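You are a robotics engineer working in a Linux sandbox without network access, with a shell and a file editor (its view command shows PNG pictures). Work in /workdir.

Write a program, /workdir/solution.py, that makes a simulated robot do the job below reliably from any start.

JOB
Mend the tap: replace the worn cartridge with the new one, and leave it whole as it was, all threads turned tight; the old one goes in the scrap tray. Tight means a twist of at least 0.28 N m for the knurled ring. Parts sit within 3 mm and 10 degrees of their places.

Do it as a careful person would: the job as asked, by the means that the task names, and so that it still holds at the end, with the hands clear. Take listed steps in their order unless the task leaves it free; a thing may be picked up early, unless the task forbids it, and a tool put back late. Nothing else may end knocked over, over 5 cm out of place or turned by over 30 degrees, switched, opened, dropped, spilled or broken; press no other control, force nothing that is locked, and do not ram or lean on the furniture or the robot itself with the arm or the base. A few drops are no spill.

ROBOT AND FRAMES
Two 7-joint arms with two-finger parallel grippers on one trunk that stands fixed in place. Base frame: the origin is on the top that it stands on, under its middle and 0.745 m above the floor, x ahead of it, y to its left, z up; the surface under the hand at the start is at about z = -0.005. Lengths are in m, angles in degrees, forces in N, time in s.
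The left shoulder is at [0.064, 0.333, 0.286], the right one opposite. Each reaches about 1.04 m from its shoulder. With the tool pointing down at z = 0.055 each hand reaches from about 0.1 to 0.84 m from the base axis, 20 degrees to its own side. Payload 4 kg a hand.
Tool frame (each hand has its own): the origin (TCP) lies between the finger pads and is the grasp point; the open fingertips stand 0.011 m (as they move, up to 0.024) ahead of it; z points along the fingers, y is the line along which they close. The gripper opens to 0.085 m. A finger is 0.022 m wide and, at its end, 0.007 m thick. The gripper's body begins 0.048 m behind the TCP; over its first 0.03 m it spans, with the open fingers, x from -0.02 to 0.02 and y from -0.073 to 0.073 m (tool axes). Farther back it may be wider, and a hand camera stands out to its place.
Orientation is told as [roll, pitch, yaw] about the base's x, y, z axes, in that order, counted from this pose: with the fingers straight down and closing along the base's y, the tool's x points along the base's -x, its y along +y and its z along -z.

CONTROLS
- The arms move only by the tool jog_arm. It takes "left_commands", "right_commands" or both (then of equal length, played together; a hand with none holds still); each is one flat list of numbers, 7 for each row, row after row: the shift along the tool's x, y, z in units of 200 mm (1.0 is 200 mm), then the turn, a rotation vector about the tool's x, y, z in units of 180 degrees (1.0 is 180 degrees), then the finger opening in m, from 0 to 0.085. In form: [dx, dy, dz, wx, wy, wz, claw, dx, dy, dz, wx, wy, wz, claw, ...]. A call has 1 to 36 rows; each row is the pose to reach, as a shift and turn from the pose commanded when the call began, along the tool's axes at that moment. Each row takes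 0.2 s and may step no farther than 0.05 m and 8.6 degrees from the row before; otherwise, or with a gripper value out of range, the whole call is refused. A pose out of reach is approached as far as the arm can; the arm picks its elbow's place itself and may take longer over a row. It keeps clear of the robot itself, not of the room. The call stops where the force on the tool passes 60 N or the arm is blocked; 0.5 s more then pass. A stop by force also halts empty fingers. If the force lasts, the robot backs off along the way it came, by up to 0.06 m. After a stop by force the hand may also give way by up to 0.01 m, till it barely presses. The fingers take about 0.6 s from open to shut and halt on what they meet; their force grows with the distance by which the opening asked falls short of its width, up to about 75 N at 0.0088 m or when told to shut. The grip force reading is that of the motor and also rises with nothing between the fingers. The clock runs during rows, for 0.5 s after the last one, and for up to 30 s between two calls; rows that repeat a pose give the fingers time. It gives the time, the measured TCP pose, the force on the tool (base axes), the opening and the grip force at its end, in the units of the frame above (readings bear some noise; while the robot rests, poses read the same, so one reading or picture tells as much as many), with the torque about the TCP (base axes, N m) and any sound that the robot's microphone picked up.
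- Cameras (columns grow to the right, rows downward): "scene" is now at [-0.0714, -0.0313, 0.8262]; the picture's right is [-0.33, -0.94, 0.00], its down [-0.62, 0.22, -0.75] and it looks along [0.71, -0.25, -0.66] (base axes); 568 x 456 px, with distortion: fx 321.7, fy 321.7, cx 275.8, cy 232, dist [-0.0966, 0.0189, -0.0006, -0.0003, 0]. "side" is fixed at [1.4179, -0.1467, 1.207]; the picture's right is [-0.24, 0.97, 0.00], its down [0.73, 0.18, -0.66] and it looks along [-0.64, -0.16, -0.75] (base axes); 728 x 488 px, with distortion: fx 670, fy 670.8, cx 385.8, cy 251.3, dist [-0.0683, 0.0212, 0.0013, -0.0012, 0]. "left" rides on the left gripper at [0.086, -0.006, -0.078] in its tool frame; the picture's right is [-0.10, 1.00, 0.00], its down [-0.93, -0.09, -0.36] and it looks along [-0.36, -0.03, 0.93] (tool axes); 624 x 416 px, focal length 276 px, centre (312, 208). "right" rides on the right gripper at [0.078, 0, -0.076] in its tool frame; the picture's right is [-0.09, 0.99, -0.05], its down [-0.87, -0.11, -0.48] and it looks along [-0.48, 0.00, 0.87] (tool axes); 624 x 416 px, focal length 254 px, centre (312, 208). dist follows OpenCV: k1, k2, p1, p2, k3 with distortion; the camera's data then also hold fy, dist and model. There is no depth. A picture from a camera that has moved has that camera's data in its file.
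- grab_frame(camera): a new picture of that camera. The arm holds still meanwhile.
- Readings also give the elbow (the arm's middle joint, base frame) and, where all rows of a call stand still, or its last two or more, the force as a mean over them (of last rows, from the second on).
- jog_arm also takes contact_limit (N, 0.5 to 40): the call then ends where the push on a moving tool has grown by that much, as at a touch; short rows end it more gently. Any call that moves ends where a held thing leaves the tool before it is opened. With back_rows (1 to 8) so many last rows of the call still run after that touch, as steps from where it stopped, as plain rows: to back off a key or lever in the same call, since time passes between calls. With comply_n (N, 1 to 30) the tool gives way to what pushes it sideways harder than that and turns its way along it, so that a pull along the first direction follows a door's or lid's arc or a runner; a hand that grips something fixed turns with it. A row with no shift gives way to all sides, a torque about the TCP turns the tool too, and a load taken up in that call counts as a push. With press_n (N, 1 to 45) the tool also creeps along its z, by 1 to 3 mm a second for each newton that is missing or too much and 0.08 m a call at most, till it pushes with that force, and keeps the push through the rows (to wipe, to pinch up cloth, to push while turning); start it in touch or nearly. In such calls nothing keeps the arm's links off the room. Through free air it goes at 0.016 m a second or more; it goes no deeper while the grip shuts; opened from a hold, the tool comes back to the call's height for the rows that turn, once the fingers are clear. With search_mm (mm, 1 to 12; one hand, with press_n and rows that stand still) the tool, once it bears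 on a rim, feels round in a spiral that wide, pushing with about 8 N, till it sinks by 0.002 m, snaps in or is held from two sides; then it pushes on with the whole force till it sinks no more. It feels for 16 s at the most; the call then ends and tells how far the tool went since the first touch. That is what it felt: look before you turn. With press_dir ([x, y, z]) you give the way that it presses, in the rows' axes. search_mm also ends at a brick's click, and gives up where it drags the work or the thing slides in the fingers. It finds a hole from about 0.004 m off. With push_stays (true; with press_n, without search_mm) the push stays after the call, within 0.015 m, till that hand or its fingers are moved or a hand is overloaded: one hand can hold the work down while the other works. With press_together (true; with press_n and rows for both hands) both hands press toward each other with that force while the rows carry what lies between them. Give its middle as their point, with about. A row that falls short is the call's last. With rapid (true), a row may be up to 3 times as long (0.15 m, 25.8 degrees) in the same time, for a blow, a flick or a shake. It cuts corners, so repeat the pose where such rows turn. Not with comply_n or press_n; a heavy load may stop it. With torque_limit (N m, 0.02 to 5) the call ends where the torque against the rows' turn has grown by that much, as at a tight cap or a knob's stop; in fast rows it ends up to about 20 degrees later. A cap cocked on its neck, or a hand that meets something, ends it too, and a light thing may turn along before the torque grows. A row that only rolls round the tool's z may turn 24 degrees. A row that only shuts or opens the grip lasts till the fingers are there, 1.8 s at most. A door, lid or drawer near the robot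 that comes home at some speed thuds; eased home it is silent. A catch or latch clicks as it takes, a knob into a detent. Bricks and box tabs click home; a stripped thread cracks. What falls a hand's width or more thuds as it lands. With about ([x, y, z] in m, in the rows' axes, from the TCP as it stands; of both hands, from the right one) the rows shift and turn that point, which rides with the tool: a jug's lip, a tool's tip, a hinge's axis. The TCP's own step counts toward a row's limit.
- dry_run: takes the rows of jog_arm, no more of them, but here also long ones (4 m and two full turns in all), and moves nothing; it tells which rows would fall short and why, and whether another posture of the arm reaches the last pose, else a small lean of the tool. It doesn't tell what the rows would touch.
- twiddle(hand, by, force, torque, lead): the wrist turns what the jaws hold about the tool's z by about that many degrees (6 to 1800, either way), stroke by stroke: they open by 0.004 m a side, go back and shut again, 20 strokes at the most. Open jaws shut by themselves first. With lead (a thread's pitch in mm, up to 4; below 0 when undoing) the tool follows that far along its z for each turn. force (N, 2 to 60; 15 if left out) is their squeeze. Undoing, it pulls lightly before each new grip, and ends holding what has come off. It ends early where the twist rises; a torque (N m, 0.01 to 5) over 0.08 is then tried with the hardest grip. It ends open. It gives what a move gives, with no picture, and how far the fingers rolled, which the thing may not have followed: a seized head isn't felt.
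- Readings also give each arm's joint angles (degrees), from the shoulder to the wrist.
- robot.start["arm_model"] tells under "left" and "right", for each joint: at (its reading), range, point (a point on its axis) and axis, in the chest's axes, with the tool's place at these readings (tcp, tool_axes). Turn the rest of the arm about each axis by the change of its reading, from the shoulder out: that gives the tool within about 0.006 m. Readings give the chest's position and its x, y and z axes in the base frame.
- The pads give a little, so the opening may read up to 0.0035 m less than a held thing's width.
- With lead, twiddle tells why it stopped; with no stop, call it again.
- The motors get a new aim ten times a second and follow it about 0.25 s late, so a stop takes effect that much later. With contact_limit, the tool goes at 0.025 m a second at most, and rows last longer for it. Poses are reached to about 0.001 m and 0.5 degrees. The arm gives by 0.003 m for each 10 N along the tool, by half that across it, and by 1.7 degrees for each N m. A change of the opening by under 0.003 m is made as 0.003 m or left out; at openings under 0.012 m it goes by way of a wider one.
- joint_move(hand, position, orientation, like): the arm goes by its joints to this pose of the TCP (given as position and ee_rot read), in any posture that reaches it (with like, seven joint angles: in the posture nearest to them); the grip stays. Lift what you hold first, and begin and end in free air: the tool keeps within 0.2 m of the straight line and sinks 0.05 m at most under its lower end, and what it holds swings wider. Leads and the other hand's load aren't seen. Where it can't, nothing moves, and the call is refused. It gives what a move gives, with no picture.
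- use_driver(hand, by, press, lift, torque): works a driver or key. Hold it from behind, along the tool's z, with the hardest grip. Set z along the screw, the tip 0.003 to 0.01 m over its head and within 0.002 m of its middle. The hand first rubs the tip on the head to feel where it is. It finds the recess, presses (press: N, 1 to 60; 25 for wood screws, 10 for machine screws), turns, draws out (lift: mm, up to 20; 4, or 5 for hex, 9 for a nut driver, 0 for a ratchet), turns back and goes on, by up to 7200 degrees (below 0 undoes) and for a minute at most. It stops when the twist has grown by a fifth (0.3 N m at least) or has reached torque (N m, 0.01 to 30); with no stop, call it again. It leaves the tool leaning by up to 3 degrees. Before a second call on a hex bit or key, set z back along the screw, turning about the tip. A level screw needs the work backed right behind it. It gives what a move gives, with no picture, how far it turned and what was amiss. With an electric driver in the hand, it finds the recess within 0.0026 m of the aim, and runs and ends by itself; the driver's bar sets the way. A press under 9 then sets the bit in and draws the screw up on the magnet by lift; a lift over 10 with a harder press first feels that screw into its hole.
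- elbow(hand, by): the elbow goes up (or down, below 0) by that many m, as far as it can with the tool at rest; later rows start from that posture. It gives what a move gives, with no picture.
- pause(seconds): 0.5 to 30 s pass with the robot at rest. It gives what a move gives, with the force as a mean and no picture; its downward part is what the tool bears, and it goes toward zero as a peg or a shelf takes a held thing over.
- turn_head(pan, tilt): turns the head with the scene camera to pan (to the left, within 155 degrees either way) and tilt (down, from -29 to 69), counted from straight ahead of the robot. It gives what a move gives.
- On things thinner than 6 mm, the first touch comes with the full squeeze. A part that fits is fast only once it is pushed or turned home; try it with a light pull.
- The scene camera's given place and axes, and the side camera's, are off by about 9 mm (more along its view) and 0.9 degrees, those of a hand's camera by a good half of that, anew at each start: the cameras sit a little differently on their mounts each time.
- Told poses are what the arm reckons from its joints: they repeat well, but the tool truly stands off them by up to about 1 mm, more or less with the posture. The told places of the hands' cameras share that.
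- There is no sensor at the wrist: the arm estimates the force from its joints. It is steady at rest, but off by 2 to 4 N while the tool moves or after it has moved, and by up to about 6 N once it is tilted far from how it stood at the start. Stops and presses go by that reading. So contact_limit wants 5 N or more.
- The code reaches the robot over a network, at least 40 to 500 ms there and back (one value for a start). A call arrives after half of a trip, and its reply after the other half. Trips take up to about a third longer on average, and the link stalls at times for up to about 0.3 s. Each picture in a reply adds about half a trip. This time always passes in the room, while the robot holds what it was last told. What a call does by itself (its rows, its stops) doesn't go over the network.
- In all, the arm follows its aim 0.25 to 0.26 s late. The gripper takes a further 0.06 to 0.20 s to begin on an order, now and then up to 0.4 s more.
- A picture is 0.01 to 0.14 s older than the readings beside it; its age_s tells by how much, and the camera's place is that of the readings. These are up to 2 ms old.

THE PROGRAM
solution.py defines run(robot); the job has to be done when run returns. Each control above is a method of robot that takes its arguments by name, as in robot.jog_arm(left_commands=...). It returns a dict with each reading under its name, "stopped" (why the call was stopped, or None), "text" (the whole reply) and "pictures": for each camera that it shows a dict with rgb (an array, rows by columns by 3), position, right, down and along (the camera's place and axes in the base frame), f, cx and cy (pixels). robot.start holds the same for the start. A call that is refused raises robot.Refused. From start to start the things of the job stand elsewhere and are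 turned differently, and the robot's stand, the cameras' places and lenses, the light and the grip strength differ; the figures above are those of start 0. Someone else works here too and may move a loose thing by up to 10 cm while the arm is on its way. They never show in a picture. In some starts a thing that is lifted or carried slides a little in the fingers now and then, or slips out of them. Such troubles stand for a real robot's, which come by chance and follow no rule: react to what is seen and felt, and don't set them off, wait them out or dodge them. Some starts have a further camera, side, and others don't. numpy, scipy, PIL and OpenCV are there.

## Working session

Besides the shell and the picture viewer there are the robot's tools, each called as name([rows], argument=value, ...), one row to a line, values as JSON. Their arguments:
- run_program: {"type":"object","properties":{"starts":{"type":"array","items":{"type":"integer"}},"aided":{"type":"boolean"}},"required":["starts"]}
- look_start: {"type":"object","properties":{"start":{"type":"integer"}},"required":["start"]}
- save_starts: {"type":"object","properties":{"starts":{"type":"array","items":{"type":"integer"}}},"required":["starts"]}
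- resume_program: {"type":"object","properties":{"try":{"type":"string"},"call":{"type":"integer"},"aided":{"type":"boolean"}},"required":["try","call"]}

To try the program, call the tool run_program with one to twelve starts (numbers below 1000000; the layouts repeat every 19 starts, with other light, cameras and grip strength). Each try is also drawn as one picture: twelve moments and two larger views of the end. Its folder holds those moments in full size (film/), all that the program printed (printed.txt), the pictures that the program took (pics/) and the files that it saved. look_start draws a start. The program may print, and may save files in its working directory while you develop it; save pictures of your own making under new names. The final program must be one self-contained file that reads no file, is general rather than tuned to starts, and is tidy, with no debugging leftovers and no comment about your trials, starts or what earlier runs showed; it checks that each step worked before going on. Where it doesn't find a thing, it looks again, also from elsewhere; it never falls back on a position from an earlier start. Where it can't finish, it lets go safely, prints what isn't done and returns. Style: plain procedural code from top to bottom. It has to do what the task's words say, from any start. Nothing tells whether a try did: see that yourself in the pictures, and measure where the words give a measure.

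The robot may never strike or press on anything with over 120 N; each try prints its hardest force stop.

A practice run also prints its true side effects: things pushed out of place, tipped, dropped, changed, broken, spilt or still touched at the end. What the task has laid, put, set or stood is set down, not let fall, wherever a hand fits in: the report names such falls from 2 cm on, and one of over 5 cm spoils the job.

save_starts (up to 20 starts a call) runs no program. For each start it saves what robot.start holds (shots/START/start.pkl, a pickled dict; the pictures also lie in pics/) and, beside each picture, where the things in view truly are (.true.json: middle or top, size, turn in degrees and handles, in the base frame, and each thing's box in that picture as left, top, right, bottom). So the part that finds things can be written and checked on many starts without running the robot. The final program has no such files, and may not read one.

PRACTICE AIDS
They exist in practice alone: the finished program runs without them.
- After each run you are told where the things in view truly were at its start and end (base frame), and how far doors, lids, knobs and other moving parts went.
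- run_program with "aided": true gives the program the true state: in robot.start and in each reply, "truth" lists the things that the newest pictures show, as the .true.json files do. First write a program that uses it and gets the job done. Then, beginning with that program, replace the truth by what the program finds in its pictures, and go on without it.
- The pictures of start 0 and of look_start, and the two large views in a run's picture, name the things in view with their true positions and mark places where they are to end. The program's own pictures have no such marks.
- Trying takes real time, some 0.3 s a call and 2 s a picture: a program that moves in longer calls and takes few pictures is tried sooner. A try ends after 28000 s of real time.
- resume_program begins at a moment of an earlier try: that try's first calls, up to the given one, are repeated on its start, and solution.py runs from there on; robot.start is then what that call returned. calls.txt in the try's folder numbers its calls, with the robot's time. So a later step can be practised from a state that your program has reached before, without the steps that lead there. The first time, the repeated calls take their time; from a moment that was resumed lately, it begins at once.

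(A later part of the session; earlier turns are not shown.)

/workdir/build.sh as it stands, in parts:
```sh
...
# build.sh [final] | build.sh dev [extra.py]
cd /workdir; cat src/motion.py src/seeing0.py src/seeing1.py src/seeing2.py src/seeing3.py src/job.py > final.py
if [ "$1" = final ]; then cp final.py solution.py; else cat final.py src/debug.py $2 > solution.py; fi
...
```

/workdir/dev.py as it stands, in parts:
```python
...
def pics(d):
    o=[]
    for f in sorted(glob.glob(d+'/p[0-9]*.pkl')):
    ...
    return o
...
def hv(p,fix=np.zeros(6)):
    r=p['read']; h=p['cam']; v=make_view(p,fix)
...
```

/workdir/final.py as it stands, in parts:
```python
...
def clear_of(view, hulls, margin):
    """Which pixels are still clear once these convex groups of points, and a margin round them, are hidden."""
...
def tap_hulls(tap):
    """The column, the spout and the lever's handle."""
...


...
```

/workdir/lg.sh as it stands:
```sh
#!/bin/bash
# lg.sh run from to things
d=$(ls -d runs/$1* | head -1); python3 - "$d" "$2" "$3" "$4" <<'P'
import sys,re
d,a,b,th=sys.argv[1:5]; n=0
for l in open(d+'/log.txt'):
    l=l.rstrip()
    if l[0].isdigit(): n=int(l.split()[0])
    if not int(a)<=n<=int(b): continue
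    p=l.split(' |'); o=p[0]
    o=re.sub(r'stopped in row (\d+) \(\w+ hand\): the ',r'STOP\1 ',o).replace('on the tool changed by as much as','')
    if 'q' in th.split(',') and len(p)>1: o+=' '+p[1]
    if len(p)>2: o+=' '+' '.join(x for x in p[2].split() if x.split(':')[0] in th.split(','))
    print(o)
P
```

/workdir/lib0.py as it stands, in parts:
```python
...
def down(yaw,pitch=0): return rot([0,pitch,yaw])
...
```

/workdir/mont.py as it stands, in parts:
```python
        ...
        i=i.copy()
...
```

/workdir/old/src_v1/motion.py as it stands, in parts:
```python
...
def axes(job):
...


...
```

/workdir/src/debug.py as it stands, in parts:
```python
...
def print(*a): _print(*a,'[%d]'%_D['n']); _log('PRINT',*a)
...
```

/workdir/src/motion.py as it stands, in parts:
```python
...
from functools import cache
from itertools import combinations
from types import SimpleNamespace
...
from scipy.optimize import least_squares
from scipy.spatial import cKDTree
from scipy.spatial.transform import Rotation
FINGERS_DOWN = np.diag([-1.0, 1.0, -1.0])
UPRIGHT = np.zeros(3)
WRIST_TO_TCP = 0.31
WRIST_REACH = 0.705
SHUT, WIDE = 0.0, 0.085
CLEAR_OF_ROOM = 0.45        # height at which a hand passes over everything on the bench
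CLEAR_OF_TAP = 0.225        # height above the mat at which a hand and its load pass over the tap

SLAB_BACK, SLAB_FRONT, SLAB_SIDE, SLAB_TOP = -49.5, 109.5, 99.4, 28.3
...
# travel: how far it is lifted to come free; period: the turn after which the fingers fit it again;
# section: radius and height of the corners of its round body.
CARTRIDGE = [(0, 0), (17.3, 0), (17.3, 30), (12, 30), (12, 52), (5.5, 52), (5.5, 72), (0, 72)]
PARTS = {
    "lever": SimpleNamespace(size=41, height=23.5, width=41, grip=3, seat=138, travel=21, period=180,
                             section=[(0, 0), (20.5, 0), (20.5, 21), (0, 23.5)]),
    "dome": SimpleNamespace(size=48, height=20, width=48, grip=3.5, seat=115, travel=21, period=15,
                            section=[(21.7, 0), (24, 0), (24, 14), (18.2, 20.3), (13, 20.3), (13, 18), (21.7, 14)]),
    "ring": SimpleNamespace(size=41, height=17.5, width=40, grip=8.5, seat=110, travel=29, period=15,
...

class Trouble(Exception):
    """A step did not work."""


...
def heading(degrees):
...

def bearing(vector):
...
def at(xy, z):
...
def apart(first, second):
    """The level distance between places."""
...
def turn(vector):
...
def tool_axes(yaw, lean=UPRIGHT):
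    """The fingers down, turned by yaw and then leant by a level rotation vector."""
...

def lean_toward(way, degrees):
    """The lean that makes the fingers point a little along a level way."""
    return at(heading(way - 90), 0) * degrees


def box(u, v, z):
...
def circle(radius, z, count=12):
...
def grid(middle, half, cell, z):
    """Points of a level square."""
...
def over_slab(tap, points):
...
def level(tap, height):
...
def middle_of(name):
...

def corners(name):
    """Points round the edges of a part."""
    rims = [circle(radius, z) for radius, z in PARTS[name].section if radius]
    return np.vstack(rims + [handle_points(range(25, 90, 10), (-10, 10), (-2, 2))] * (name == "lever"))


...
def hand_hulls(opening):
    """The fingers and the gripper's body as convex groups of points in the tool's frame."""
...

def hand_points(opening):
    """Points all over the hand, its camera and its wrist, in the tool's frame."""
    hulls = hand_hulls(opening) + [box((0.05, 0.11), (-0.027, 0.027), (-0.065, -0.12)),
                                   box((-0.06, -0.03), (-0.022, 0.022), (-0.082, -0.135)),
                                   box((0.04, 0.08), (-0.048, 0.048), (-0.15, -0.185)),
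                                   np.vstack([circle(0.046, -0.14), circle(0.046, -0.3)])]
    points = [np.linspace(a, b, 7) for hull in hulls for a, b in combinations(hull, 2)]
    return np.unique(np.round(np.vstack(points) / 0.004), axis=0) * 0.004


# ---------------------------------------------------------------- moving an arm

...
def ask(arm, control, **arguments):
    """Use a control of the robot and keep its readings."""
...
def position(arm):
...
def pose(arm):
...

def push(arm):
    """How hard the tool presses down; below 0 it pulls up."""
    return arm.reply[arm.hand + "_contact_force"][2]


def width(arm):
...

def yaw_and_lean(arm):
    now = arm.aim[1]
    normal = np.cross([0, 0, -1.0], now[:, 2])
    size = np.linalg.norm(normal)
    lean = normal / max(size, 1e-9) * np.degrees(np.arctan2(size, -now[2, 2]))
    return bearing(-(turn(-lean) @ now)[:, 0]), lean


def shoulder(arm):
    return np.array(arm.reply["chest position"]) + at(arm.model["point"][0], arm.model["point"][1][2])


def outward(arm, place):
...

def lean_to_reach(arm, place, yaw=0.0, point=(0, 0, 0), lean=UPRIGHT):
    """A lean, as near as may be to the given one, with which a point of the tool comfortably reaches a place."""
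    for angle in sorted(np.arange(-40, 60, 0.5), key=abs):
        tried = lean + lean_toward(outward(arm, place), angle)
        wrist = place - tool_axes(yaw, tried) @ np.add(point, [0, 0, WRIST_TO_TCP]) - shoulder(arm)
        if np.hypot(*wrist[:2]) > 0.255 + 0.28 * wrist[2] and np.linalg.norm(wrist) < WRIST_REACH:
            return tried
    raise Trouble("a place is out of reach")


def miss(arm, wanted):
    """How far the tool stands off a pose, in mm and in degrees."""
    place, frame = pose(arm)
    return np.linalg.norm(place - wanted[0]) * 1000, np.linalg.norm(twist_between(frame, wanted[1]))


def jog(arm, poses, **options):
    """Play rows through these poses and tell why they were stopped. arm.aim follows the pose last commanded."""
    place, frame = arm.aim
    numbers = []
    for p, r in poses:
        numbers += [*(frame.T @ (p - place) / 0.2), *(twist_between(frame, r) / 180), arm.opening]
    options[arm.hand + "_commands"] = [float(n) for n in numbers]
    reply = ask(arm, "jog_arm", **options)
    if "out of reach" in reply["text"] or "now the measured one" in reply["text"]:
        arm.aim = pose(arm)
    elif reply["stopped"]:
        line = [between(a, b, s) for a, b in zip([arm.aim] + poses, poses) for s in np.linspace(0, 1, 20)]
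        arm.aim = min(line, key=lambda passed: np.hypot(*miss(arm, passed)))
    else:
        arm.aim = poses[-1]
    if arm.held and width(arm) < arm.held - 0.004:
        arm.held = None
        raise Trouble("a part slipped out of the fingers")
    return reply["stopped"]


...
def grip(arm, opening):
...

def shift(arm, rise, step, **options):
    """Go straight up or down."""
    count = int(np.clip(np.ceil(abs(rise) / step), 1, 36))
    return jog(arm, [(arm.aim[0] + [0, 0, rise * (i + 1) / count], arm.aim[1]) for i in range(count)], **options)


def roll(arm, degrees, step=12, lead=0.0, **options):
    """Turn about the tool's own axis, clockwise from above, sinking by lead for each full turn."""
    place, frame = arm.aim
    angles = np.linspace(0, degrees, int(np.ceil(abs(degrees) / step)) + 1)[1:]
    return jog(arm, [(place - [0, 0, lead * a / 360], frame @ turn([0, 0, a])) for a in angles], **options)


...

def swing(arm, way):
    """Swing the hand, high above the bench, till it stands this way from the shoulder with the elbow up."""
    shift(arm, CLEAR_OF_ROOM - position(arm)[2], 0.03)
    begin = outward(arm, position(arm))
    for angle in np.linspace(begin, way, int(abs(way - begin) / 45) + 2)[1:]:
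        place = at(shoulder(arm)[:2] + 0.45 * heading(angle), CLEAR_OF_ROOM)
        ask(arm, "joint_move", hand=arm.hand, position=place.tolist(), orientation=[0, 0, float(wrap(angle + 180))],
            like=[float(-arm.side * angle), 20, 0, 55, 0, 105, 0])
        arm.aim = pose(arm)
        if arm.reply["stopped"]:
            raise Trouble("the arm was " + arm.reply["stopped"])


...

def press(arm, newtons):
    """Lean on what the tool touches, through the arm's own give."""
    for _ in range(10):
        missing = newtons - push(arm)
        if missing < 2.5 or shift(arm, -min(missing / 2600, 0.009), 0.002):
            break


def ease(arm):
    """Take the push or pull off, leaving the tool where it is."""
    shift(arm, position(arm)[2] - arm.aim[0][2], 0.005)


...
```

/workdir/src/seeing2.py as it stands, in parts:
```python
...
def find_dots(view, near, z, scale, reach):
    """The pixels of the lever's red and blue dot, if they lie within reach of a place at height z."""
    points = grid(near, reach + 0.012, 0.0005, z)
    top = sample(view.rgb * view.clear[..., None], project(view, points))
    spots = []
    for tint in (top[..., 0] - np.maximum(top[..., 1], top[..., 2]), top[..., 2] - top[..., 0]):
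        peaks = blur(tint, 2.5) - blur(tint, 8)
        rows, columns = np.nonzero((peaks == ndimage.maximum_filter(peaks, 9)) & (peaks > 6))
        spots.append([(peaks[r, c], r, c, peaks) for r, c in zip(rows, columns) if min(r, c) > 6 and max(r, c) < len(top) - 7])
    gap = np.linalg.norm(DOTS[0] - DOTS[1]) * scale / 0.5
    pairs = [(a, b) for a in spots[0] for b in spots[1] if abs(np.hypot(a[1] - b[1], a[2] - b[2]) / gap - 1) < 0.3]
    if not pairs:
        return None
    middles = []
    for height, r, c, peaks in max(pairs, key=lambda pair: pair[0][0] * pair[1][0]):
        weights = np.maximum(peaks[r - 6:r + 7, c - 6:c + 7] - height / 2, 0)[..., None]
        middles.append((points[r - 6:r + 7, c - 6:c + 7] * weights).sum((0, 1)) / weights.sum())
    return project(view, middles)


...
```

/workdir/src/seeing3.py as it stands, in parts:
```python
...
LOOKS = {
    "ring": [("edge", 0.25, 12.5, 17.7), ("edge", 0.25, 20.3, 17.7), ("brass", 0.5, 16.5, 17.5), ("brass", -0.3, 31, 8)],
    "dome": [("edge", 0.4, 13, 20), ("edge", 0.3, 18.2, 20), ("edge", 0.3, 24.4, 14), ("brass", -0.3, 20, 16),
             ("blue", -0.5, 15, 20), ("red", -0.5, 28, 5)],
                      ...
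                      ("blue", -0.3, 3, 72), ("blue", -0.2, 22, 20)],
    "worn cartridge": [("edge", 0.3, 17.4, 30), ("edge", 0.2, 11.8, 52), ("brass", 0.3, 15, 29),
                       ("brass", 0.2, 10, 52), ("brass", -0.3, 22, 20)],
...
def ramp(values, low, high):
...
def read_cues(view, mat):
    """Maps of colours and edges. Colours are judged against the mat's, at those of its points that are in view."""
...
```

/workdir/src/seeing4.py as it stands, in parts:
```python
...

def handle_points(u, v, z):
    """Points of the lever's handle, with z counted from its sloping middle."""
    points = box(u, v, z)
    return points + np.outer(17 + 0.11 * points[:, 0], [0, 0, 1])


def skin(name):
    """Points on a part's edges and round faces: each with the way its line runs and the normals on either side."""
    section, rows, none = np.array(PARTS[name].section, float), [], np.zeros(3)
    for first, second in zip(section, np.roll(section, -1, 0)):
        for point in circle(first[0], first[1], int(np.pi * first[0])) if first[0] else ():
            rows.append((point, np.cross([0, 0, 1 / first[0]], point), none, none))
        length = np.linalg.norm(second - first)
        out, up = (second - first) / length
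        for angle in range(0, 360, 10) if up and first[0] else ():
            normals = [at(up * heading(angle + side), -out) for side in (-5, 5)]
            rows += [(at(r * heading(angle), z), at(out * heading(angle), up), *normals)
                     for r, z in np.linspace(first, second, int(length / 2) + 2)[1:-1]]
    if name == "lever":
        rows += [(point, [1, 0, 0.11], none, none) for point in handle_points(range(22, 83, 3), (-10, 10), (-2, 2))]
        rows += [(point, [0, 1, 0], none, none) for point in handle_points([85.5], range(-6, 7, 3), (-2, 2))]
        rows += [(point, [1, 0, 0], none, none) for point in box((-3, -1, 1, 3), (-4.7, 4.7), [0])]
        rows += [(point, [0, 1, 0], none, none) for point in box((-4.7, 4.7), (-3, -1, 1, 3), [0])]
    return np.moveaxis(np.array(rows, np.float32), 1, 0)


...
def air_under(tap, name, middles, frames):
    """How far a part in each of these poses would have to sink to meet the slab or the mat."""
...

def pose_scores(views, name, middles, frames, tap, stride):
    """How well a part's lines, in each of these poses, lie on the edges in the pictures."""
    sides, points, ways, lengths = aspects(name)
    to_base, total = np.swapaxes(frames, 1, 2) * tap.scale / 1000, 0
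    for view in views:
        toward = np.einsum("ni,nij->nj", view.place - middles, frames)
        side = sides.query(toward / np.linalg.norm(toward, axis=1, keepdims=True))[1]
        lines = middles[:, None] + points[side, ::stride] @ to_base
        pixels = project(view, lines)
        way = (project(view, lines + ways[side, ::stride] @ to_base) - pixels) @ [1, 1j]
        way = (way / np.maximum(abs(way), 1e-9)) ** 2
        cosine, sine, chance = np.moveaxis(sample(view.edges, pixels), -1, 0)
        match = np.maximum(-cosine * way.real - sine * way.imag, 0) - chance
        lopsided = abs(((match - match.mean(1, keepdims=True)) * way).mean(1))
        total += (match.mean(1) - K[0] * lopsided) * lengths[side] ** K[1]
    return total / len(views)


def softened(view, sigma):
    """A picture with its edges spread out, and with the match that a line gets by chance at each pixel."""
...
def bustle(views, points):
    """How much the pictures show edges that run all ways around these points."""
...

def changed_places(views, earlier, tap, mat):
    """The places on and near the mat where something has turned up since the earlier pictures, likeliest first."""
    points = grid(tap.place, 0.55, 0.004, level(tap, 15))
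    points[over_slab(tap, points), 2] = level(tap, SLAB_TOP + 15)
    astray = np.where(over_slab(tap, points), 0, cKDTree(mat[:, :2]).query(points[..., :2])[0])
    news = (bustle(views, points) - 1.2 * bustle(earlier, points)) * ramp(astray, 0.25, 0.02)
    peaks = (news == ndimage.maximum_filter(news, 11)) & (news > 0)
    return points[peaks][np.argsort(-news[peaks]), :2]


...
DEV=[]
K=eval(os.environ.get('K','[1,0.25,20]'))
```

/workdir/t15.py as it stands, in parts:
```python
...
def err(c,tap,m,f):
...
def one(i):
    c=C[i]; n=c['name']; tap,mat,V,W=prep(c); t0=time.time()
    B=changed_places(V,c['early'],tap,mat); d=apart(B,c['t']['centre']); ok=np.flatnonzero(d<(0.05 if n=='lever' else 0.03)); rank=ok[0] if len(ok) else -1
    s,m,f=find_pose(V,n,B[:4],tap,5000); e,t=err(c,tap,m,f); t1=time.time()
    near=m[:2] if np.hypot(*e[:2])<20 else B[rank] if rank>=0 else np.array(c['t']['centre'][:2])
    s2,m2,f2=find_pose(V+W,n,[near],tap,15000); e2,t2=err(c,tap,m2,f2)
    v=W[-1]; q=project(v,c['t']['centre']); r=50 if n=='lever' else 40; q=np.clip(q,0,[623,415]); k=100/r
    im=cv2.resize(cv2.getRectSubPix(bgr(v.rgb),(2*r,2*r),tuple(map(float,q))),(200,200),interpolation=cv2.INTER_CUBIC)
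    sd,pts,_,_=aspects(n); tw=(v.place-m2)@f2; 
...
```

```bash
cd /workdir && n=$(grep -m1 'bring_nearer' runs/028_start55/log.txt | cut -d' ' -f1); ./lg.sh 028_start55 $((n-3)) $((n+16)) new | cut -c1-210; cat > t18.py <<'E'
from dev import *
R={}
for d in sorted(glob.glob('runs/024*')+glob.glob('runs/025*')+glob.glob('runs/028*')):
    if not os.path.exists(d+'/state1.pkl'): continue
    st=pickle.load(open(d+'/state1.pkl','rb'))
    for p in pics(d):
        if 'still_there' not in p['who']: continue
        s=p['state']; tap=s['tap']; v=hv(p,s['fix']); n,th=min(((n,t) for n,t in s['loose'].items() if n!='tray'),key=lambda a:apart(a[1].place,v.tool))
        v.clear=clear_of(v,tap_hulls(tap)[:2],2); read_cues(v,st['mat'])
        g=grid(th.place,0.03,0.001,level(tap,PARTS[n].height/2)).reshape(-1,3); sc=pose_scores([softened(v,1.3)],n,g,np.tile(turn([0,0,th.yaw or 0]),(len(g),1,1)),tap,1)
        dd=apart(g,th.place); T=p['T'][{'lever':'tap lever','dome':'chrome dome','ring':'knurled ring'}.get(n,n)]; c=np.array(T['centre'][:2])-(n=='lever')*0.0325*tap.scale*heading(T['yaw']-90)
        R.setdefault(n,[]).append('%s:%.2f/%.2f(%.0f,%.0f)'%(d[14:],sc[dd<0.004].max(),sc[dd>0.01].max(),1000*apart(th.place,c),1000*apart(g[sc.argmax()],c)))
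for n in R: print(n,' '.join(R[n]))
E
python3 t18.py
```

```text
231 move<travel<look_down_on t 436.1 [638.3 21.6 226.6] [-0.2 3.2 -148.8] F [-1.1 1.3 -0.6] T [-0.26 -0.21 0.12] w 85.3   new:706,61,38/-125/0
232 pic right look<look_down_on<locate
## find_round ('new cartridge', (array([0.7061, 0.0617]), np.float64(0.9373344235636234)))
## spot ('new cartridge', namespace(place=array([0.7061, 0.0617]), yaw=np.float64(145.0452003479004)))
233 move<travel<hover t 438.2 [701.9 59.2 227.2] [-1.7 16.2 -155.3] F [-1.4 1.1 -0.6] T [-0.25 -0.17 0.01] w 85.3   new:706,61,38/-125/0
234 move<come_over<bring_nearer t 440.2 [701.6 59.1 121.8] [-1.4 12.1 -155.2] F [-1.4 -1.5 1.3] T [0.09 -0.17 0.16] w 85.3   new:706,61,38/-125/0
235 pic right look<still_there<bring_nearer
## find_round ('new cartridge', (array([0.7061, 0.0609]), np.float64(0.7107003716707233)))
## spot ('new cartridge', namespace(place=array([0.7061, 0.0609]), yaw=np.float64(138.47600555419922)))
236 grip<bring_nearer<fetch t 442.3 [701.6 59.1 121.9] [-1.4 12.1 -155.2] F [-1.3 -1.4 1.3] T [0.07 -0.15 0.15] w 37.5   new:706,61,38/-125/0
237 touch_down<squeeze<bring_nearer t 447.6 [701.5 58.8 65.0] [-1.4 12.1 -155.2] F [-1.3 0.3 1.0] T [-0.14 -0.02 0.06] w 37.5   new:706,61,38/-125/0
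238 move<move_exactly<squeeze t 449.2 [701.5 58.9 65.3] [-1.4 12.1 -155.2] F [-1.3 0.3 1.1] T [-0.15 -0.01 0.06] w 37.5   new:706,61,38/-125/0
239 grip<squeeze<bring_nearer t 450.6 [701.5 58.9 65.3] [-1.5 12.1 -155.2] F [-1.3 0.4 1.1] T [-0.14 -0.02 0.06] w 24.0   new:705,62,39/-125/1
240 bring_nearer<fetch<_drop t 451.9 [701.6 58.9 95.1] [-1.4 12.0 -155.2] F [0.3 0.8 0.1] T [-0.21 -0.01 -0.16] w 24.0   new:705,62,69/-125/1
## free_place ('new cartridge', array([ 0.479 , -0.2494]))
241 move<rise<travel t 454.3 [701.5 58.9 227.3] [-2.0 16.2 -155.4] F [0.2 0.5 -0.4] T [-0.12 0.11 0.03] w 24.0   new:707,63,201/-125/4
242 move<travel<hover t 457.8 [474.2 -252.6 227.6] [0.1 0.2 -154.8] F [-1.8 -1.5 -0.4] T [0.09 -0.34 -0.01] w 24.0   new:473,-253,201/-125/12
243 move<set_down<park t 460.0 [474.1 -252.6 88.3] [-1.3 11.9 -155.3] F [-3.5 0.3 12.6] T [-0.21 0.03 -0.02] w 24.0   new:478,-250,62/-126/1
244 touch_down<set_down<park t 461.3 [473.8 -252.6 88.4] [-1.3 11.9 -155.3] F [-1.6 -0.2 2.1] T [0.01 -0.04 -0.1] w 24.0 STOP3 force on the tool changed  new:478,-250,62/-126/1
245 touch_down<set_down<park t 462.3 [474.8 -251.5 88.4] [-1.2 12.0 -155.3] F [-4.6 -0.7 8.0] T [-0.09 -0.23 -0.1] w 24.0   new:478,-249,62/-126/1
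246 ease<set_down<park t 463.3 [474.9 -251.4 88.5] [-1.3 11.9 -155.3] F [-1.9 -0.3 0.8] T [-0.05 -0.23 -0.08] w 24.0   new:479,-249,62/-126/1
247 grip<let_go<park t 464.4 [474.8 -251.5 88.4] [-1.3 11.9 -155.3] F [-1.8 -0.1 0.2] T [-0.05 -0.24 -0.08] w 38.5   new:471,-246,59/-127/14
248 let_go<park<bring_nearer t 465.8 [474.8 -251.9 128.3] [-1.2 12.0 -155.3] F [-1.5 0.5 0.0] T [-0.2 -0.21 -0.05] w 38.5   new:391,-298,20/-127/90
249 move<rise<fetch t 467.7 [473.9 -252.1 227.6] [0.0 0.3 -155.1] F [0.3 1.5 0.5] T [-0.34 -0.09 0.04] w 38.5   new:398,-289,21/53/90
250 move<travel<look_down_on t 469.3 [398.6 -263.3 227.0] [0.1 0.8 -169.0] F [0.7 0.5 0.4] T [-0.1 0.11 -0.02] w 85.3   new:398,-289,21/53/90
new cartridge 10:0.22/0.03(3,3) 10:0.33/0.03(2,2) 20:0.25/0.04(2,2) 20:0.29/0.03(1,1) 22:0.17/0.04(1,1) 23:0.15/0.04(0,0) 24:0.24/0.01(1,1) 25:0.29/0.03(1,1) 26:0.20/0.02(1,1) 27:0.17/0.02(2,2) 27:0.23/-0.00(1,1) 28:0.24/0.02(1,1) 30:0.22/0.03(1,1) 31:0.22/-0.00(1,2) 31:0.22/-0.00(1,2) 31:0.24/-0.00(1,2) 31:0.23/0.00(1,1) 40:0.13/-0.02(1,1) 41:0.12/0.05(2,2) 43:0.22/-0.00(1,1) 45:0.22/0.01(2,1) 48:0.20/-0.02(2,2) 48:0.26/0.02(2,2) 52:0.26/0.01(2,2) 53:0.31/0.05(2,2) 54:0.22/0.04(1,1) 55:0.16/-0.03(1,1) 56:0.26/0.02(1,1)
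ring 10:0.43/0.02(1,1) 20:0.43/0.02(1,1) 22:0.41/0.01(0,0) 23:0.45/0.04(0,0) 24:0.42/0.02(1,1) 25:0.44/0.03(1,1) 26:0.48/0.00(1,1) 27:0.41/0.03(2,2) 28:0.43/0.03(1,2) 30:0.39/0.01(0,0)
dome 10:0.19/0.01(2,2) 20:-0.13/-0.01(60,29) 20:0.21/0.03(0,1) 22:0.18/0.02(1,0) 23:0.24/0.05(0,0) 24:0.17/0.03(0,0) 25:0.17/-0.02(1,1) 26:0.12/-0.01(1,1) 27:0.18/0.06(1,1) 28:0.25/-0.01(1,2) 30:0.21/0.01(0,1)
lever 10:-0.07/0.02(1,24) 10:-0.08/0.01(1,40) 10:-0.08/0.06(2,24) 10:-0.08/0.03(1,23) 20:0.21/-0.01(1,1) 22:0.22/0.01(1,2) 23:0.15/-0.00(0,2) 24:0.15/-0.04(1,1) 25:0.15/-0.03(2,1) 26:0.12/0.01(1,2) 27:0.14/-0.02(1,1) 28:0.29/0.02(0,1) 30:0.17/0.00(0,1)
worn cartridge 7:0.06/0.09(86,83) 7:0.07/0.08(87,83) 7:0.07/0.09(87,83)
```

```bash
cd /workdir && cp -r src old/src_025 && python3 -c "import scipy; print(scipy.__version__)" && python3 - <<'E'
def sub(s,a,b):
    assert s.count(a)==1,(s.count(a),a); return s.replace(a,b)
def cut(s,a,b,new):
    i=s.index(a); j=s.index(b,i); return s[:i]+new+s[j:]
s=open('src/motion.py').read()
s=sub(s,"from itertools import combinations","from itertools import combinations, product")
s=sub(s,"from scipy.spatial import cKDTree","from scipy.spatial import ConvexHull, cKDTree")
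s=sub(s,"UPRIGHT = np.zeros(3)\nWRIST_TO_TCP = 0.31\n","DOWN = np.array([0, 0, -1.0])\nUPRIGHT = np.zeros(3)\nUPPER_ARM, FOREARM, WRIST_TO_TCP = 0.421, 0.314, 0.31\n")
s=sub(s,"SHUT, WIDE = 0.0, 0.085\n","SHUT, WIDE = 0.0, 0.085\nPLAY = 0.014                # how much wider than a part the fingers stand to pass it\n")
s=cut(s,"# section: radius and height","class Trouble",'''# section: radius and height of the corners of its round body; waists: height and width where it can be held anyhow.
CARTRIDGE = dict(size=35, height=72, seat=78.5, travel=45, waists=[(15, 35), (44, 24)],
                 section=[(0, 0), (17.3, 0), (17.3, 30), (12, 30), (12, 52), (5.5, 52), (5.5, 72), (0, 72)])
PARTS = {
    "lever": SimpleNamespace(size=41, height=23.5, width=41, grip=3, seat=138, travel=21, period=180,
                             waists=[(11, 41)], section=[(0, 0), (20.5, 0), (20.5, 21), (0, 23.5)]),
    "dome": SimpleNamespace(size=48, height=20, width=48, grip=3.5, seat=115, travel=21, period=15, waists=[(8, 48)],
                            section=[(21.7, 0), (24, 0), (24, 14), (18.2, 20.3), (13, 20.3), (13, 18), (21.7, 14)]),
    "ring": SimpleNamespace(size=41, height=17.5, width=40, grip=8.5, seat=110, travel=29, period=15, waists=[(11, 40)],
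                            section=[(12.5, 0), (17.3, 0), (17.3, 5.5), (20.2, 5.5), (20.2, 17.6), (12.5, 17.6)]),
    "worn cartridge": SimpleNamespace(width=24, grip=40, period=15, **CARTRIDGE),
    "new cartridge": SimpleNamespace(width=9, grip=57, period=90, **CARTRIDGE),
}


''')
s=sub(s,'''def lean_toward(''','''def yaw_and_lean(frame):
    normal = np.cross(DOWN, frame[:, 2])
    lean = normal / max(np.linalg.norm(normal), 1e-9) * slant(frame)
    return bearing(-(turn(-lean) @ frame)[:, 0]), lean


def slant(frame):
    """By how many degrees the fingers point away from straight down."""
    return np.degrees(np.arctan2(np.hypot(*frame[:2, 2]), -frame[2, 2]))


def lean_toward(''')
s=cut(s,"def yaw_and_lean(arm)","def shoulder","")
s=sub(s,"yaw_and_lean(arm)","yaw_and_lean(arm.aim[1])")
s=sub(s,"def corners(name)",'''def handle_points(u, v, z):
    """Points of the lever's handle, with z counted from its sloping middle."""
    points = box(u, v, z)
    return points + np.outer(17 + 0.11 * points[:, 0], [0, 0, 1])


def corners(name)''')
s=cut(s,"def hand_points","# ---------------------------------------------------------------- moving",'''def whole_hand(opening):
    """The same with the camera, the housings on the gripper and the wrist."""
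    return hand_hulls(opening) + [box((0.05, 0.11), (-0.027, 0.027), (-0.065, -0.12)),
                                  box((-0.06, -0.03), (-0.022, 0.022), (-0.082, -0.135)),
                                  box((0.04, 0.08), (-0.048, 0.048), (-0.15, -0.185)),
                                  np.vstack([circle(0.046, -0.14), circle(0.046, -0.3)])]


@cache
def hand_points(opening):
    points = [np.linspace(a, b, 7) for hull in whole_hand(opening) for a, b in combinations(hull, 2)]
    return np.unique(np.round(np.vstack(points), 3), axis=0)


@cache
def hand_faces(opening):
    return [np.unique(ConvexHull(hull).equations.round(5), axis=0) for hull in whole_hand(opening)]


def clearance(points, opening, place, frame):
    """How near these points come to a hand at this pose; below 0 some are inside it."""
    local = frame.T @ (points - place).T
    return min((faces[:, :3] @ local + faces[:, 3:]).max(0).min() for faces in hand_faces(opening))


''')
s=cut(s,"def lean_to_reach","def miss",'''def in_reach(arm, place, frame):
    wrist = place - WRIST_TO_TCP * frame[:, 2] - shoulder(arm)
    return np.hypot(*wrist[:2]) > 0.255 + 0.28 * wrist[2] and np.linalg.norm(wrist) < WRIST_REACH


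def wrist_bend(arm, place, frame):
    """The angle between the forearm and the tool at a pose within reach, with the elbow up."""
    wrist = place - WRIST_TO_TCP * frame[:, 2] - shoulder(arm)
    span = np.linalg.norm(wrist)
    climb = np.arcsin(wrist[2] / span) - np.arccos((span ** 2 + FOREARM ** 2 - UPPER_ARM ** 2) / (2 * span * FOREARM))
    return np.degrees(np.arccos(at(np.cos(climb) * heading(bearing(wrist)), np.sin(climb)) @ frame[:, 2]))


def lean_to_reach(arm, place, yaw=0.0, point=(0, 0, 0), lean=UPRIGHT):
    """A lean, as near as may be to the given one, with which a point of the tool comfortably reaches a place."""
    for angle in sorted(np.arange(-40, 60, 0.5), key=abs):
        tried = lean + lean_toward(outward(arm, place), angle)
        frame = tool_axes(yaw, tried)
        if in_reach(arm, place - frame @ point, frame):
            return tried
    raise Trouble("a place is out of reach")


''')
s=sub(s,'''def push(arm):
    """How hard the tool presses down; below 0 it pulls up."""
    return arm.reply[arm.hand + "_contact_force"][2]''','''def push(arm, way=DOWN):
    """How hard the tool presses this way; below 0 it pulls."""
    return -way @ arm.reply[arm.hand + "_contact_force"]''')
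s=cut(s,"def shift","def roll",'''def slide(arm, vector, step, **options):
    count = int(np.clip(np.ceil(np.linalg.norm(vector) / step - 1e-6), 1, 36))
    return jog(arm, [(arm.aim[0] + vector * (i + 1) / count, arm.aim[1]) for i in range(count)], **options)


def shift(arm, rise, step, **options):
    """Go straight up or down."""
    return slide(arm, -rise * DOWN, step, **options)


def let_go(arm, distance=0.04):
    """Open the fingers and draw them back off the part."""
    grip(arm, width(arm) + PLAY)
    slide(arm, -distance * arm.aim[1][:, 2], 0.015)


''')
s=cut(s,"def swing","def press",'''def move_by_joints(arm, place, frame, way):
    """Go to a pose high above the bench, with the elbow up and pointing about this way."""
    ask(arm, "joint_move", hand=arm.hand, position=place.tolist(), like=[float(-arm.side * way), 20, 0, 55, 0, 105, 0],
        orientation=Rotation.from_matrix(frame @ FINGERS_DOWN).as_euler("xyz", degrees=True).tolist())
    arm.aim = pose(arm)
    check_hold(arm)
    if arm.reply["stopped"]:
        raise Trouble("the arm was " + arm.reply["stopped"])


def swing(arm, way):
    """Swing the hand, high above the bench, till it stands this way from the shoulder."""
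    shift(arm, max(CLEAR_OF_ROOM - position(arm)[2], 0), 0.03)
    begin = outward(arm, position(arm))
    for angle in np.linspace(begin, way, int(abs(way - begin) / 45) + 2)[1:]:
        place = at(shoulder(arm)[:2] + 0.45 * heading(angle), CLEAR_OF_ROOM)
        move_by_joints(arm, place, tool_axes(angle + 180), angle)


def creep(arm, way, goal):
    """Go gently this way, at most till level with a goal, and tell whether something was met."""
    for _ in range(5):
        free, left = push(arm, way), way @ (goal - arm.aim[0])
        if left < 0.001 or not slide(arm, left * way, 0.0025, contact_limit=6):
            return push(arm, way) - free > 3 and way @ (goal - position(arm)) > 0.001
        met = position(arm)
        slide(arm, 0.0025 * way, 0.0025)
        if way @ (position(arm) - met) < 0.0012:
            return True
    return True


def touch_down(arm, lowest):
    return creep(arm, DOWN, at(arm.aim[0], lowest))


''')
s=sub(s,"    shift(arm, position(arm)[2] - arm.aim[0][2], 0.005)","    shift(arm, position(arm)[2] - arm.aim[0][2], 0.005)")
s=sub(s,'''    if arm.held and width(arm) < arm.held - 0.004:
        arm.held = None
        raise Trouble("a part slipped out of the fingers")
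''',"    check_hold(arm)\n")
s=sub(s,"def jog(",'''def check_hold(arm):
    if arm.held and width(arm) < arm.held.width - 0.004:
        name, arm.held = arm.held.name, None
        raise Trouble(f"the {name} slipped out of the fingers")


def jog(''')
open('src/motion.py','w').write(s)

s=open('src/seeing2.py').read()
s=sub(s,"        spots.append([(peaks[r, c], r, c, peaks) for r, c in zip(rows, columns) if min(r, c) > 6 and max(r, c) < len(top) - 7])",
"        spots.append([(peaks[r, c], r, c, peaks) for r, c in zip(rows, columns)\n                      if min(r, c) > 6 and max(r, c) < len(top) - 7])")
open('src/seeing2.py','w').write(s)
s=open('src/seeing3.py').read()
s=sub(s,'''("brass", 0.5, 16.5, 17.5), ("brass", -0.3, 31, 8)],''','''("brass", 0.5, 16.5, 17.5),\n             ("brass", -0.3, 31, 8)],''')
s=cut(s,'    "worn cartridge": [("edge"','}','')
open('src/seeing3.py','w').write(s)

s=open('src/seeing4.py').read()
s=cut(s,"def handle_points","def skin","")
s=s.replace("K[0] * lopsided","lopsided").replace("lengths[side] ** K[1]","lengths[side] ** 0.25").replace("K[2]","20")
s=s[:s.index("def changed_places")]+'''def likely_places(views, earlier, tap, mat):
    """Places on and near the mat where a thing seems to lie; first those where the earlier pictures show none."""
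    points = grid(tap.place, 0.55, 0.004, level(tap, 15))
    points[over_slab(tap, points), 2] = level(tap, SLAB_TOP + 15)
    astray = np.where(over_slab(tap, points), 0, cKDTree(mat[:, :2]).query(points[..., :2])[0])
    now, nearness, places = bustle(views, points), ramp(astray, 0.25, 0.02), []
    for signs in [now - 1.2 * bustle(earlier, points)] * 3 + [now * ramp(astray, 0.06, 0.02)] * 3:
        places.append(points.reshape(-1, 3)[(signs * nearness).argmax(), :2])
        nearness[apart(points, places[-1]) < 0.06] = 0
    return places


def find_pose(views, name, place, tap):
    """The pose at about this place in which a part fits the pictures best: a score, its middle and its axes."""
    luck, found = np.random.default_rng(0), []
    body = (corners(name) - middle_of(name)) * tap.scale / 1000
    stages = [(sigma, stride, kept, rounds, [softened(view, sigma) for view in views])
              for sigma, stride, kept, rounds in ((2.5, 3, 1000, 25), (1.3, 2, 300, 35), (0.5, 1, 30, 80))]
    rests = [(0, 0), (180, -3), (90, 8), (-90, 8)] if name == "lever" else [(0, 0), (180, 0), (90, 0)]
    for rest in rests + [None]:
        count = 15000 if rest else 60000
        tilts = np.tile(rest, (count, 1)) if rest else luck.uniform(-1, 1, (count, 2)) * [180, 50]
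        frames = Rotation.from_euler("xyz", np.c_[tilts, luck.uniform(0, 360, count)], degrees=True).as_matrix()
        within = (luck.choice(body, count) + luck.choice(body, count)) / 2
        middles = at(place, 0) - np.einsum("nij,nj->ni", frames, within) + luck.normal(0, 0.008, (count, 3))
        middles[:, 2] -= air_under(tap, name, middles, frames)
        freedom = [0.001, 0.001, 0.0015] + ([0, 0, 4] if rest else [4, 4, 4])
        for sigma, stride, kept, rounds, soft in stages:
            scores = pose_scores(soft, name, middles, frames, tap, stride)
            best = np.argsort(-scores)[:kept]
            middles, frames, scores = middles[best], frames[best], scores[best]
            for _ in range(rounds):
                steps = luck.normal(0, sigma, (kept, 6)) * luck.uniform(0.2, 1.6, (kept, 1)) ** 2 * freedom
                tried = middles + steps[:, :3], turn(steps[:, 3:]) @ frames
                gained = pose_scores(soft, name, *tried, tap, stride)
                better = gained > scores
                middles[better], frames[better], scores[better] = tried[0][better], tried[1][better], gained[better]
        found.append((scores.max() * (1 if rest else 0.85), middles[scores.argmax()], frames[scores.argmax()]))
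    return max(found, key=lambda fit: fit[0])
'''
s=s.replace("tap, stride):","tap, stride=1):")
open('src/seeing4.py','w').write(s)
s=open('t15.py').read()
s=cut(s,"    B=changed_places","    v=W[-1]","""    B=np.array(likely_places(V,c['early'],tap,mat)); d=apart(B,c['t']['centre']); ok=np.flatnonzero(d<(0.05 if n=='lever' else 0.035)); rank=ok[0] if len(ok) else -1
    s,m,f=find_pose(V+W,n,B[[k for k in np.argsort(d) if d[k]>0.08][0]],tap); e,t=err(c,tap,m,f); t1=time.time()
    s2,m2,f2=find_pose(V+W,n,B[rank] if rank>=0 else np.array(c['t']['centre'][:2]),tap); e2,t2=err(c,tap,m2,f2); DEV=0
""")
open('t15.py','w').write(s)
E
export OMP_NUM_THREADS=1 OPENBLAS_NUM_THREADS=1; (python3 t15.py > tmp/t15.txt 2>&1 &) ; cat src/seeing4.py | head -90
```

```text
1.16.1


# ---------------------------------------------------------------- finding a part that lies anyhow

def skin(name):
    """Points on a part's edges and round faces: each with the way its line runs and the normals on either side."""
    section, rows, none = np.array(PARTS[name].section, float), [], np.zeros(3)
    for first, second in zip(section, np.roll(section, -1, 0)):
        for point in circle(first[0], first[1], int(np.pi * first[0])) if first[0] else ():
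            rows.append((point, np.cross([0, 0, 1 / first[0]], point), none, none))
        length = np.linalg.norm(second - first)
        out, up = (second - first) / length
        for angle in range(0, 360, 10) if up and first[0] else ():
            normals = [at(up * heading(angle + side), -out) for side in (-5, 5)]
            rows += [(at(r * heading(angle), z), at(out * heading(angle), up), *normals)
                     for r, z in np.linspace(first, second, int(length / 2) + 2)[1:-1]]
    if name == "lever":
        rows += [(point, [1, 0, 0.11], none, none) for point in handle_points(range(22, 83, 3), (-10, 10), (-2, 2))]
        rows += [(point, [0, 1, 0], none, none) for point in handle_points([85.5], range(-6, 7, 3), (-2, 2))]
        rows += [(point, [1, 0, 0], none, none) for point in box((-3, -1, 1, 3), (-4.7, 4.7), [0])]
        rows += [(point, [0, 1, 0], none, none) for point in box((-4.7, 4.7), (-3, -1, 1, 3), [0])]
    return np.moveaxis(np.array(rows, np.float32), 1, 0)


@cache
def aspects(name):
    """The lines that a part shows from each of many sides: the sides, points on the lines, their ways and length."""
    points, ways, before, after = skin(name)
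    solid = np.zeros((320, 120), np.uint8)
    cv2.fillPoly(solid, [np.int32(np.multiply(PARTS[name].section, 4))], 1)
    solid = cv2.erode(solid, np.ones((5, 5)))
    heights = np.linspace(-1, 1, 500)
    sides = np.array([at(np.sqrt(1 - z * z) * heading(137.5 * i), z) for i, z in enumerate(heights)])
    picks, lengths = [], []
    for side in sides:
        lines = np.flatnonzero((before @ side) * (after @ side) <= 0)
        u, v, z = np.moveaxis(points[lines, None] + np.outer(np.geomspace(1.5, 90, 45), side), -1, 0)
        hidden = sample(solid, np.dstack([np.hypot(u, v), z]) * 4) > 0
        if name == "lever":
            hidden |= (abs(u - 43) < 42) & (abs(v) < 9.7) & (abs(z - 17 - 0.11 * u) < 2)
        lines = lines[~hidden.any(1)]
        crowded = cKDTree(np.cross(points[lines], side)).query_ball_point(np.cross(points[lines], side), 1.7)
        kept = np.zeros(len(lines), bool)
        for i, near in enumerate(crowded):
            kept[i] = not kept[near].any()
        lines = lines[kept]
        picks.append(lines[np.linspace(0, len(lines) - 1, 90).astype(int)])
        lengths.append(len(lines))
    return cKDTree(sides), (points - middle_of(name))[picks], ways[picks], lengths / np.mean(lengths)


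def air_under(tap, name, middles, frames):
    """How far a part in each of these poses would have to sink to meet the slab or the mat."""
    body = middles[:, None] + (corners(name) - middle_of(name)) * tap.scale / 1000 @ np.swapaxes(frames, 1, 2)
    return (body[..., 2] - level(tap, SLAB_TOP * over_slab(tap, body))).min(1)


def pose_scores(views, name, middles, frames, tap, stride=1):
    """How well a part's lines, in each of these poses, lie on the edges in the pictures."""
    sides, points, ways, lengths = aspects(name)
    to_base, total = np.swapaxes(frames, 1, 2) * tap.scale / 1000, 0
    for view in views:
        toward = np.einsum("ni,nij->nj", view.place - middles, frames)
        side = sides.query(toward / np.linalg.norm(toward, axis=1, keepdims=True))[1]
        lines = middles[:, None] + points[side, ::stride] @ to_base
        pixels = project(view, lines)
        way = (project(view, lines + ways[side, ::stride] @ to_base) - pixels) @ [1, 1j]
        way = (way / np.maximum(abs(way), 1e-9)) ** 2
        cosine, sine, chance = np.moveaxis(sample(view.edges, pixels), -1, 0)
        match = np.maximum(-cosine * way.real - sine * way.imag, 0) - chance
        lopsided = abs(((match - match.mean(1, keepdims=True)) * way).mean(1))
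        total += (match.mean(1) - lopsided) * lengths[side] ** 0.25
    return total / len(views)


def softened(view, sigma):
    """A picture with its edges spread out, and with the match that a line gets by chance at each pixel."""
    edge = view.cues["edge"]
    spread = blur(edge, sigma) * max(1, 0.8 * sigma)
    chance = (0.4 * blur(np.linalg.norm(spread, axis=-1), 20) + 0.1) * view.clear
    return SimpleNamespace(**vars(view), edges=np.dstack([spread, chance]))


def bustle(views, points):
    """How much the pictures show edges that run all ways around these points."""
    votes = 0
    for view in views:
        edge = view.cues["edge"]
        busy = blur(np.linalg.norm(edge, axis=-1), 10) - np.linalg.norm(blur(edge, 10), axis=-1)
        votes += sample(np.dstack([busy, blur(view.clear, 10)]), project(view, points))
```

```bash
cd /workdir && ls && wc -l src/*.py && cat build.sh && cat tmp/t15.txt | tail -40
```

```text
build.sh
dev.py
e1.py
e2.py
e3.py
e4.py
final.py
lg.sh
lib0.py
mont.py
old
pics
pm.py
runs
shots
sm.py
solution.py
src
start0
t1.py
t10.py
t11.py
t12.py
t13.py
t14.py
t15.py
t16.py
t17.py
t18.py
t2.py
t3.py
t4.py
t5.py
t6.py
t7.py
t8.py
t9.py
tmp
   65 src/debug.py
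  702 src/job.py
  438 src/motion.py
   42 src/seeing0.py
   51 src/seeing1.py
  104 src/seeing2.py
  128 src/seeing3.py
  132 src/seeing4.py
 1662 total
#!/bin/bash
# build.sh [final] | build.sh dev [extra.py]
cd /workdir; cat src/motion.py src/seeing0.py src/seeing1.py src/seeing2.py src/seeing3.py src/job.py > final.py
if [ "$1" = final ]; then cp final.py solution.py; else cat final.py src/debug.py $2 > solution.py; fi
python3 -c "import solution" && wc -l final.py; awk 'length>120{print FILENAME": "FNR" too long"}' final.py
```

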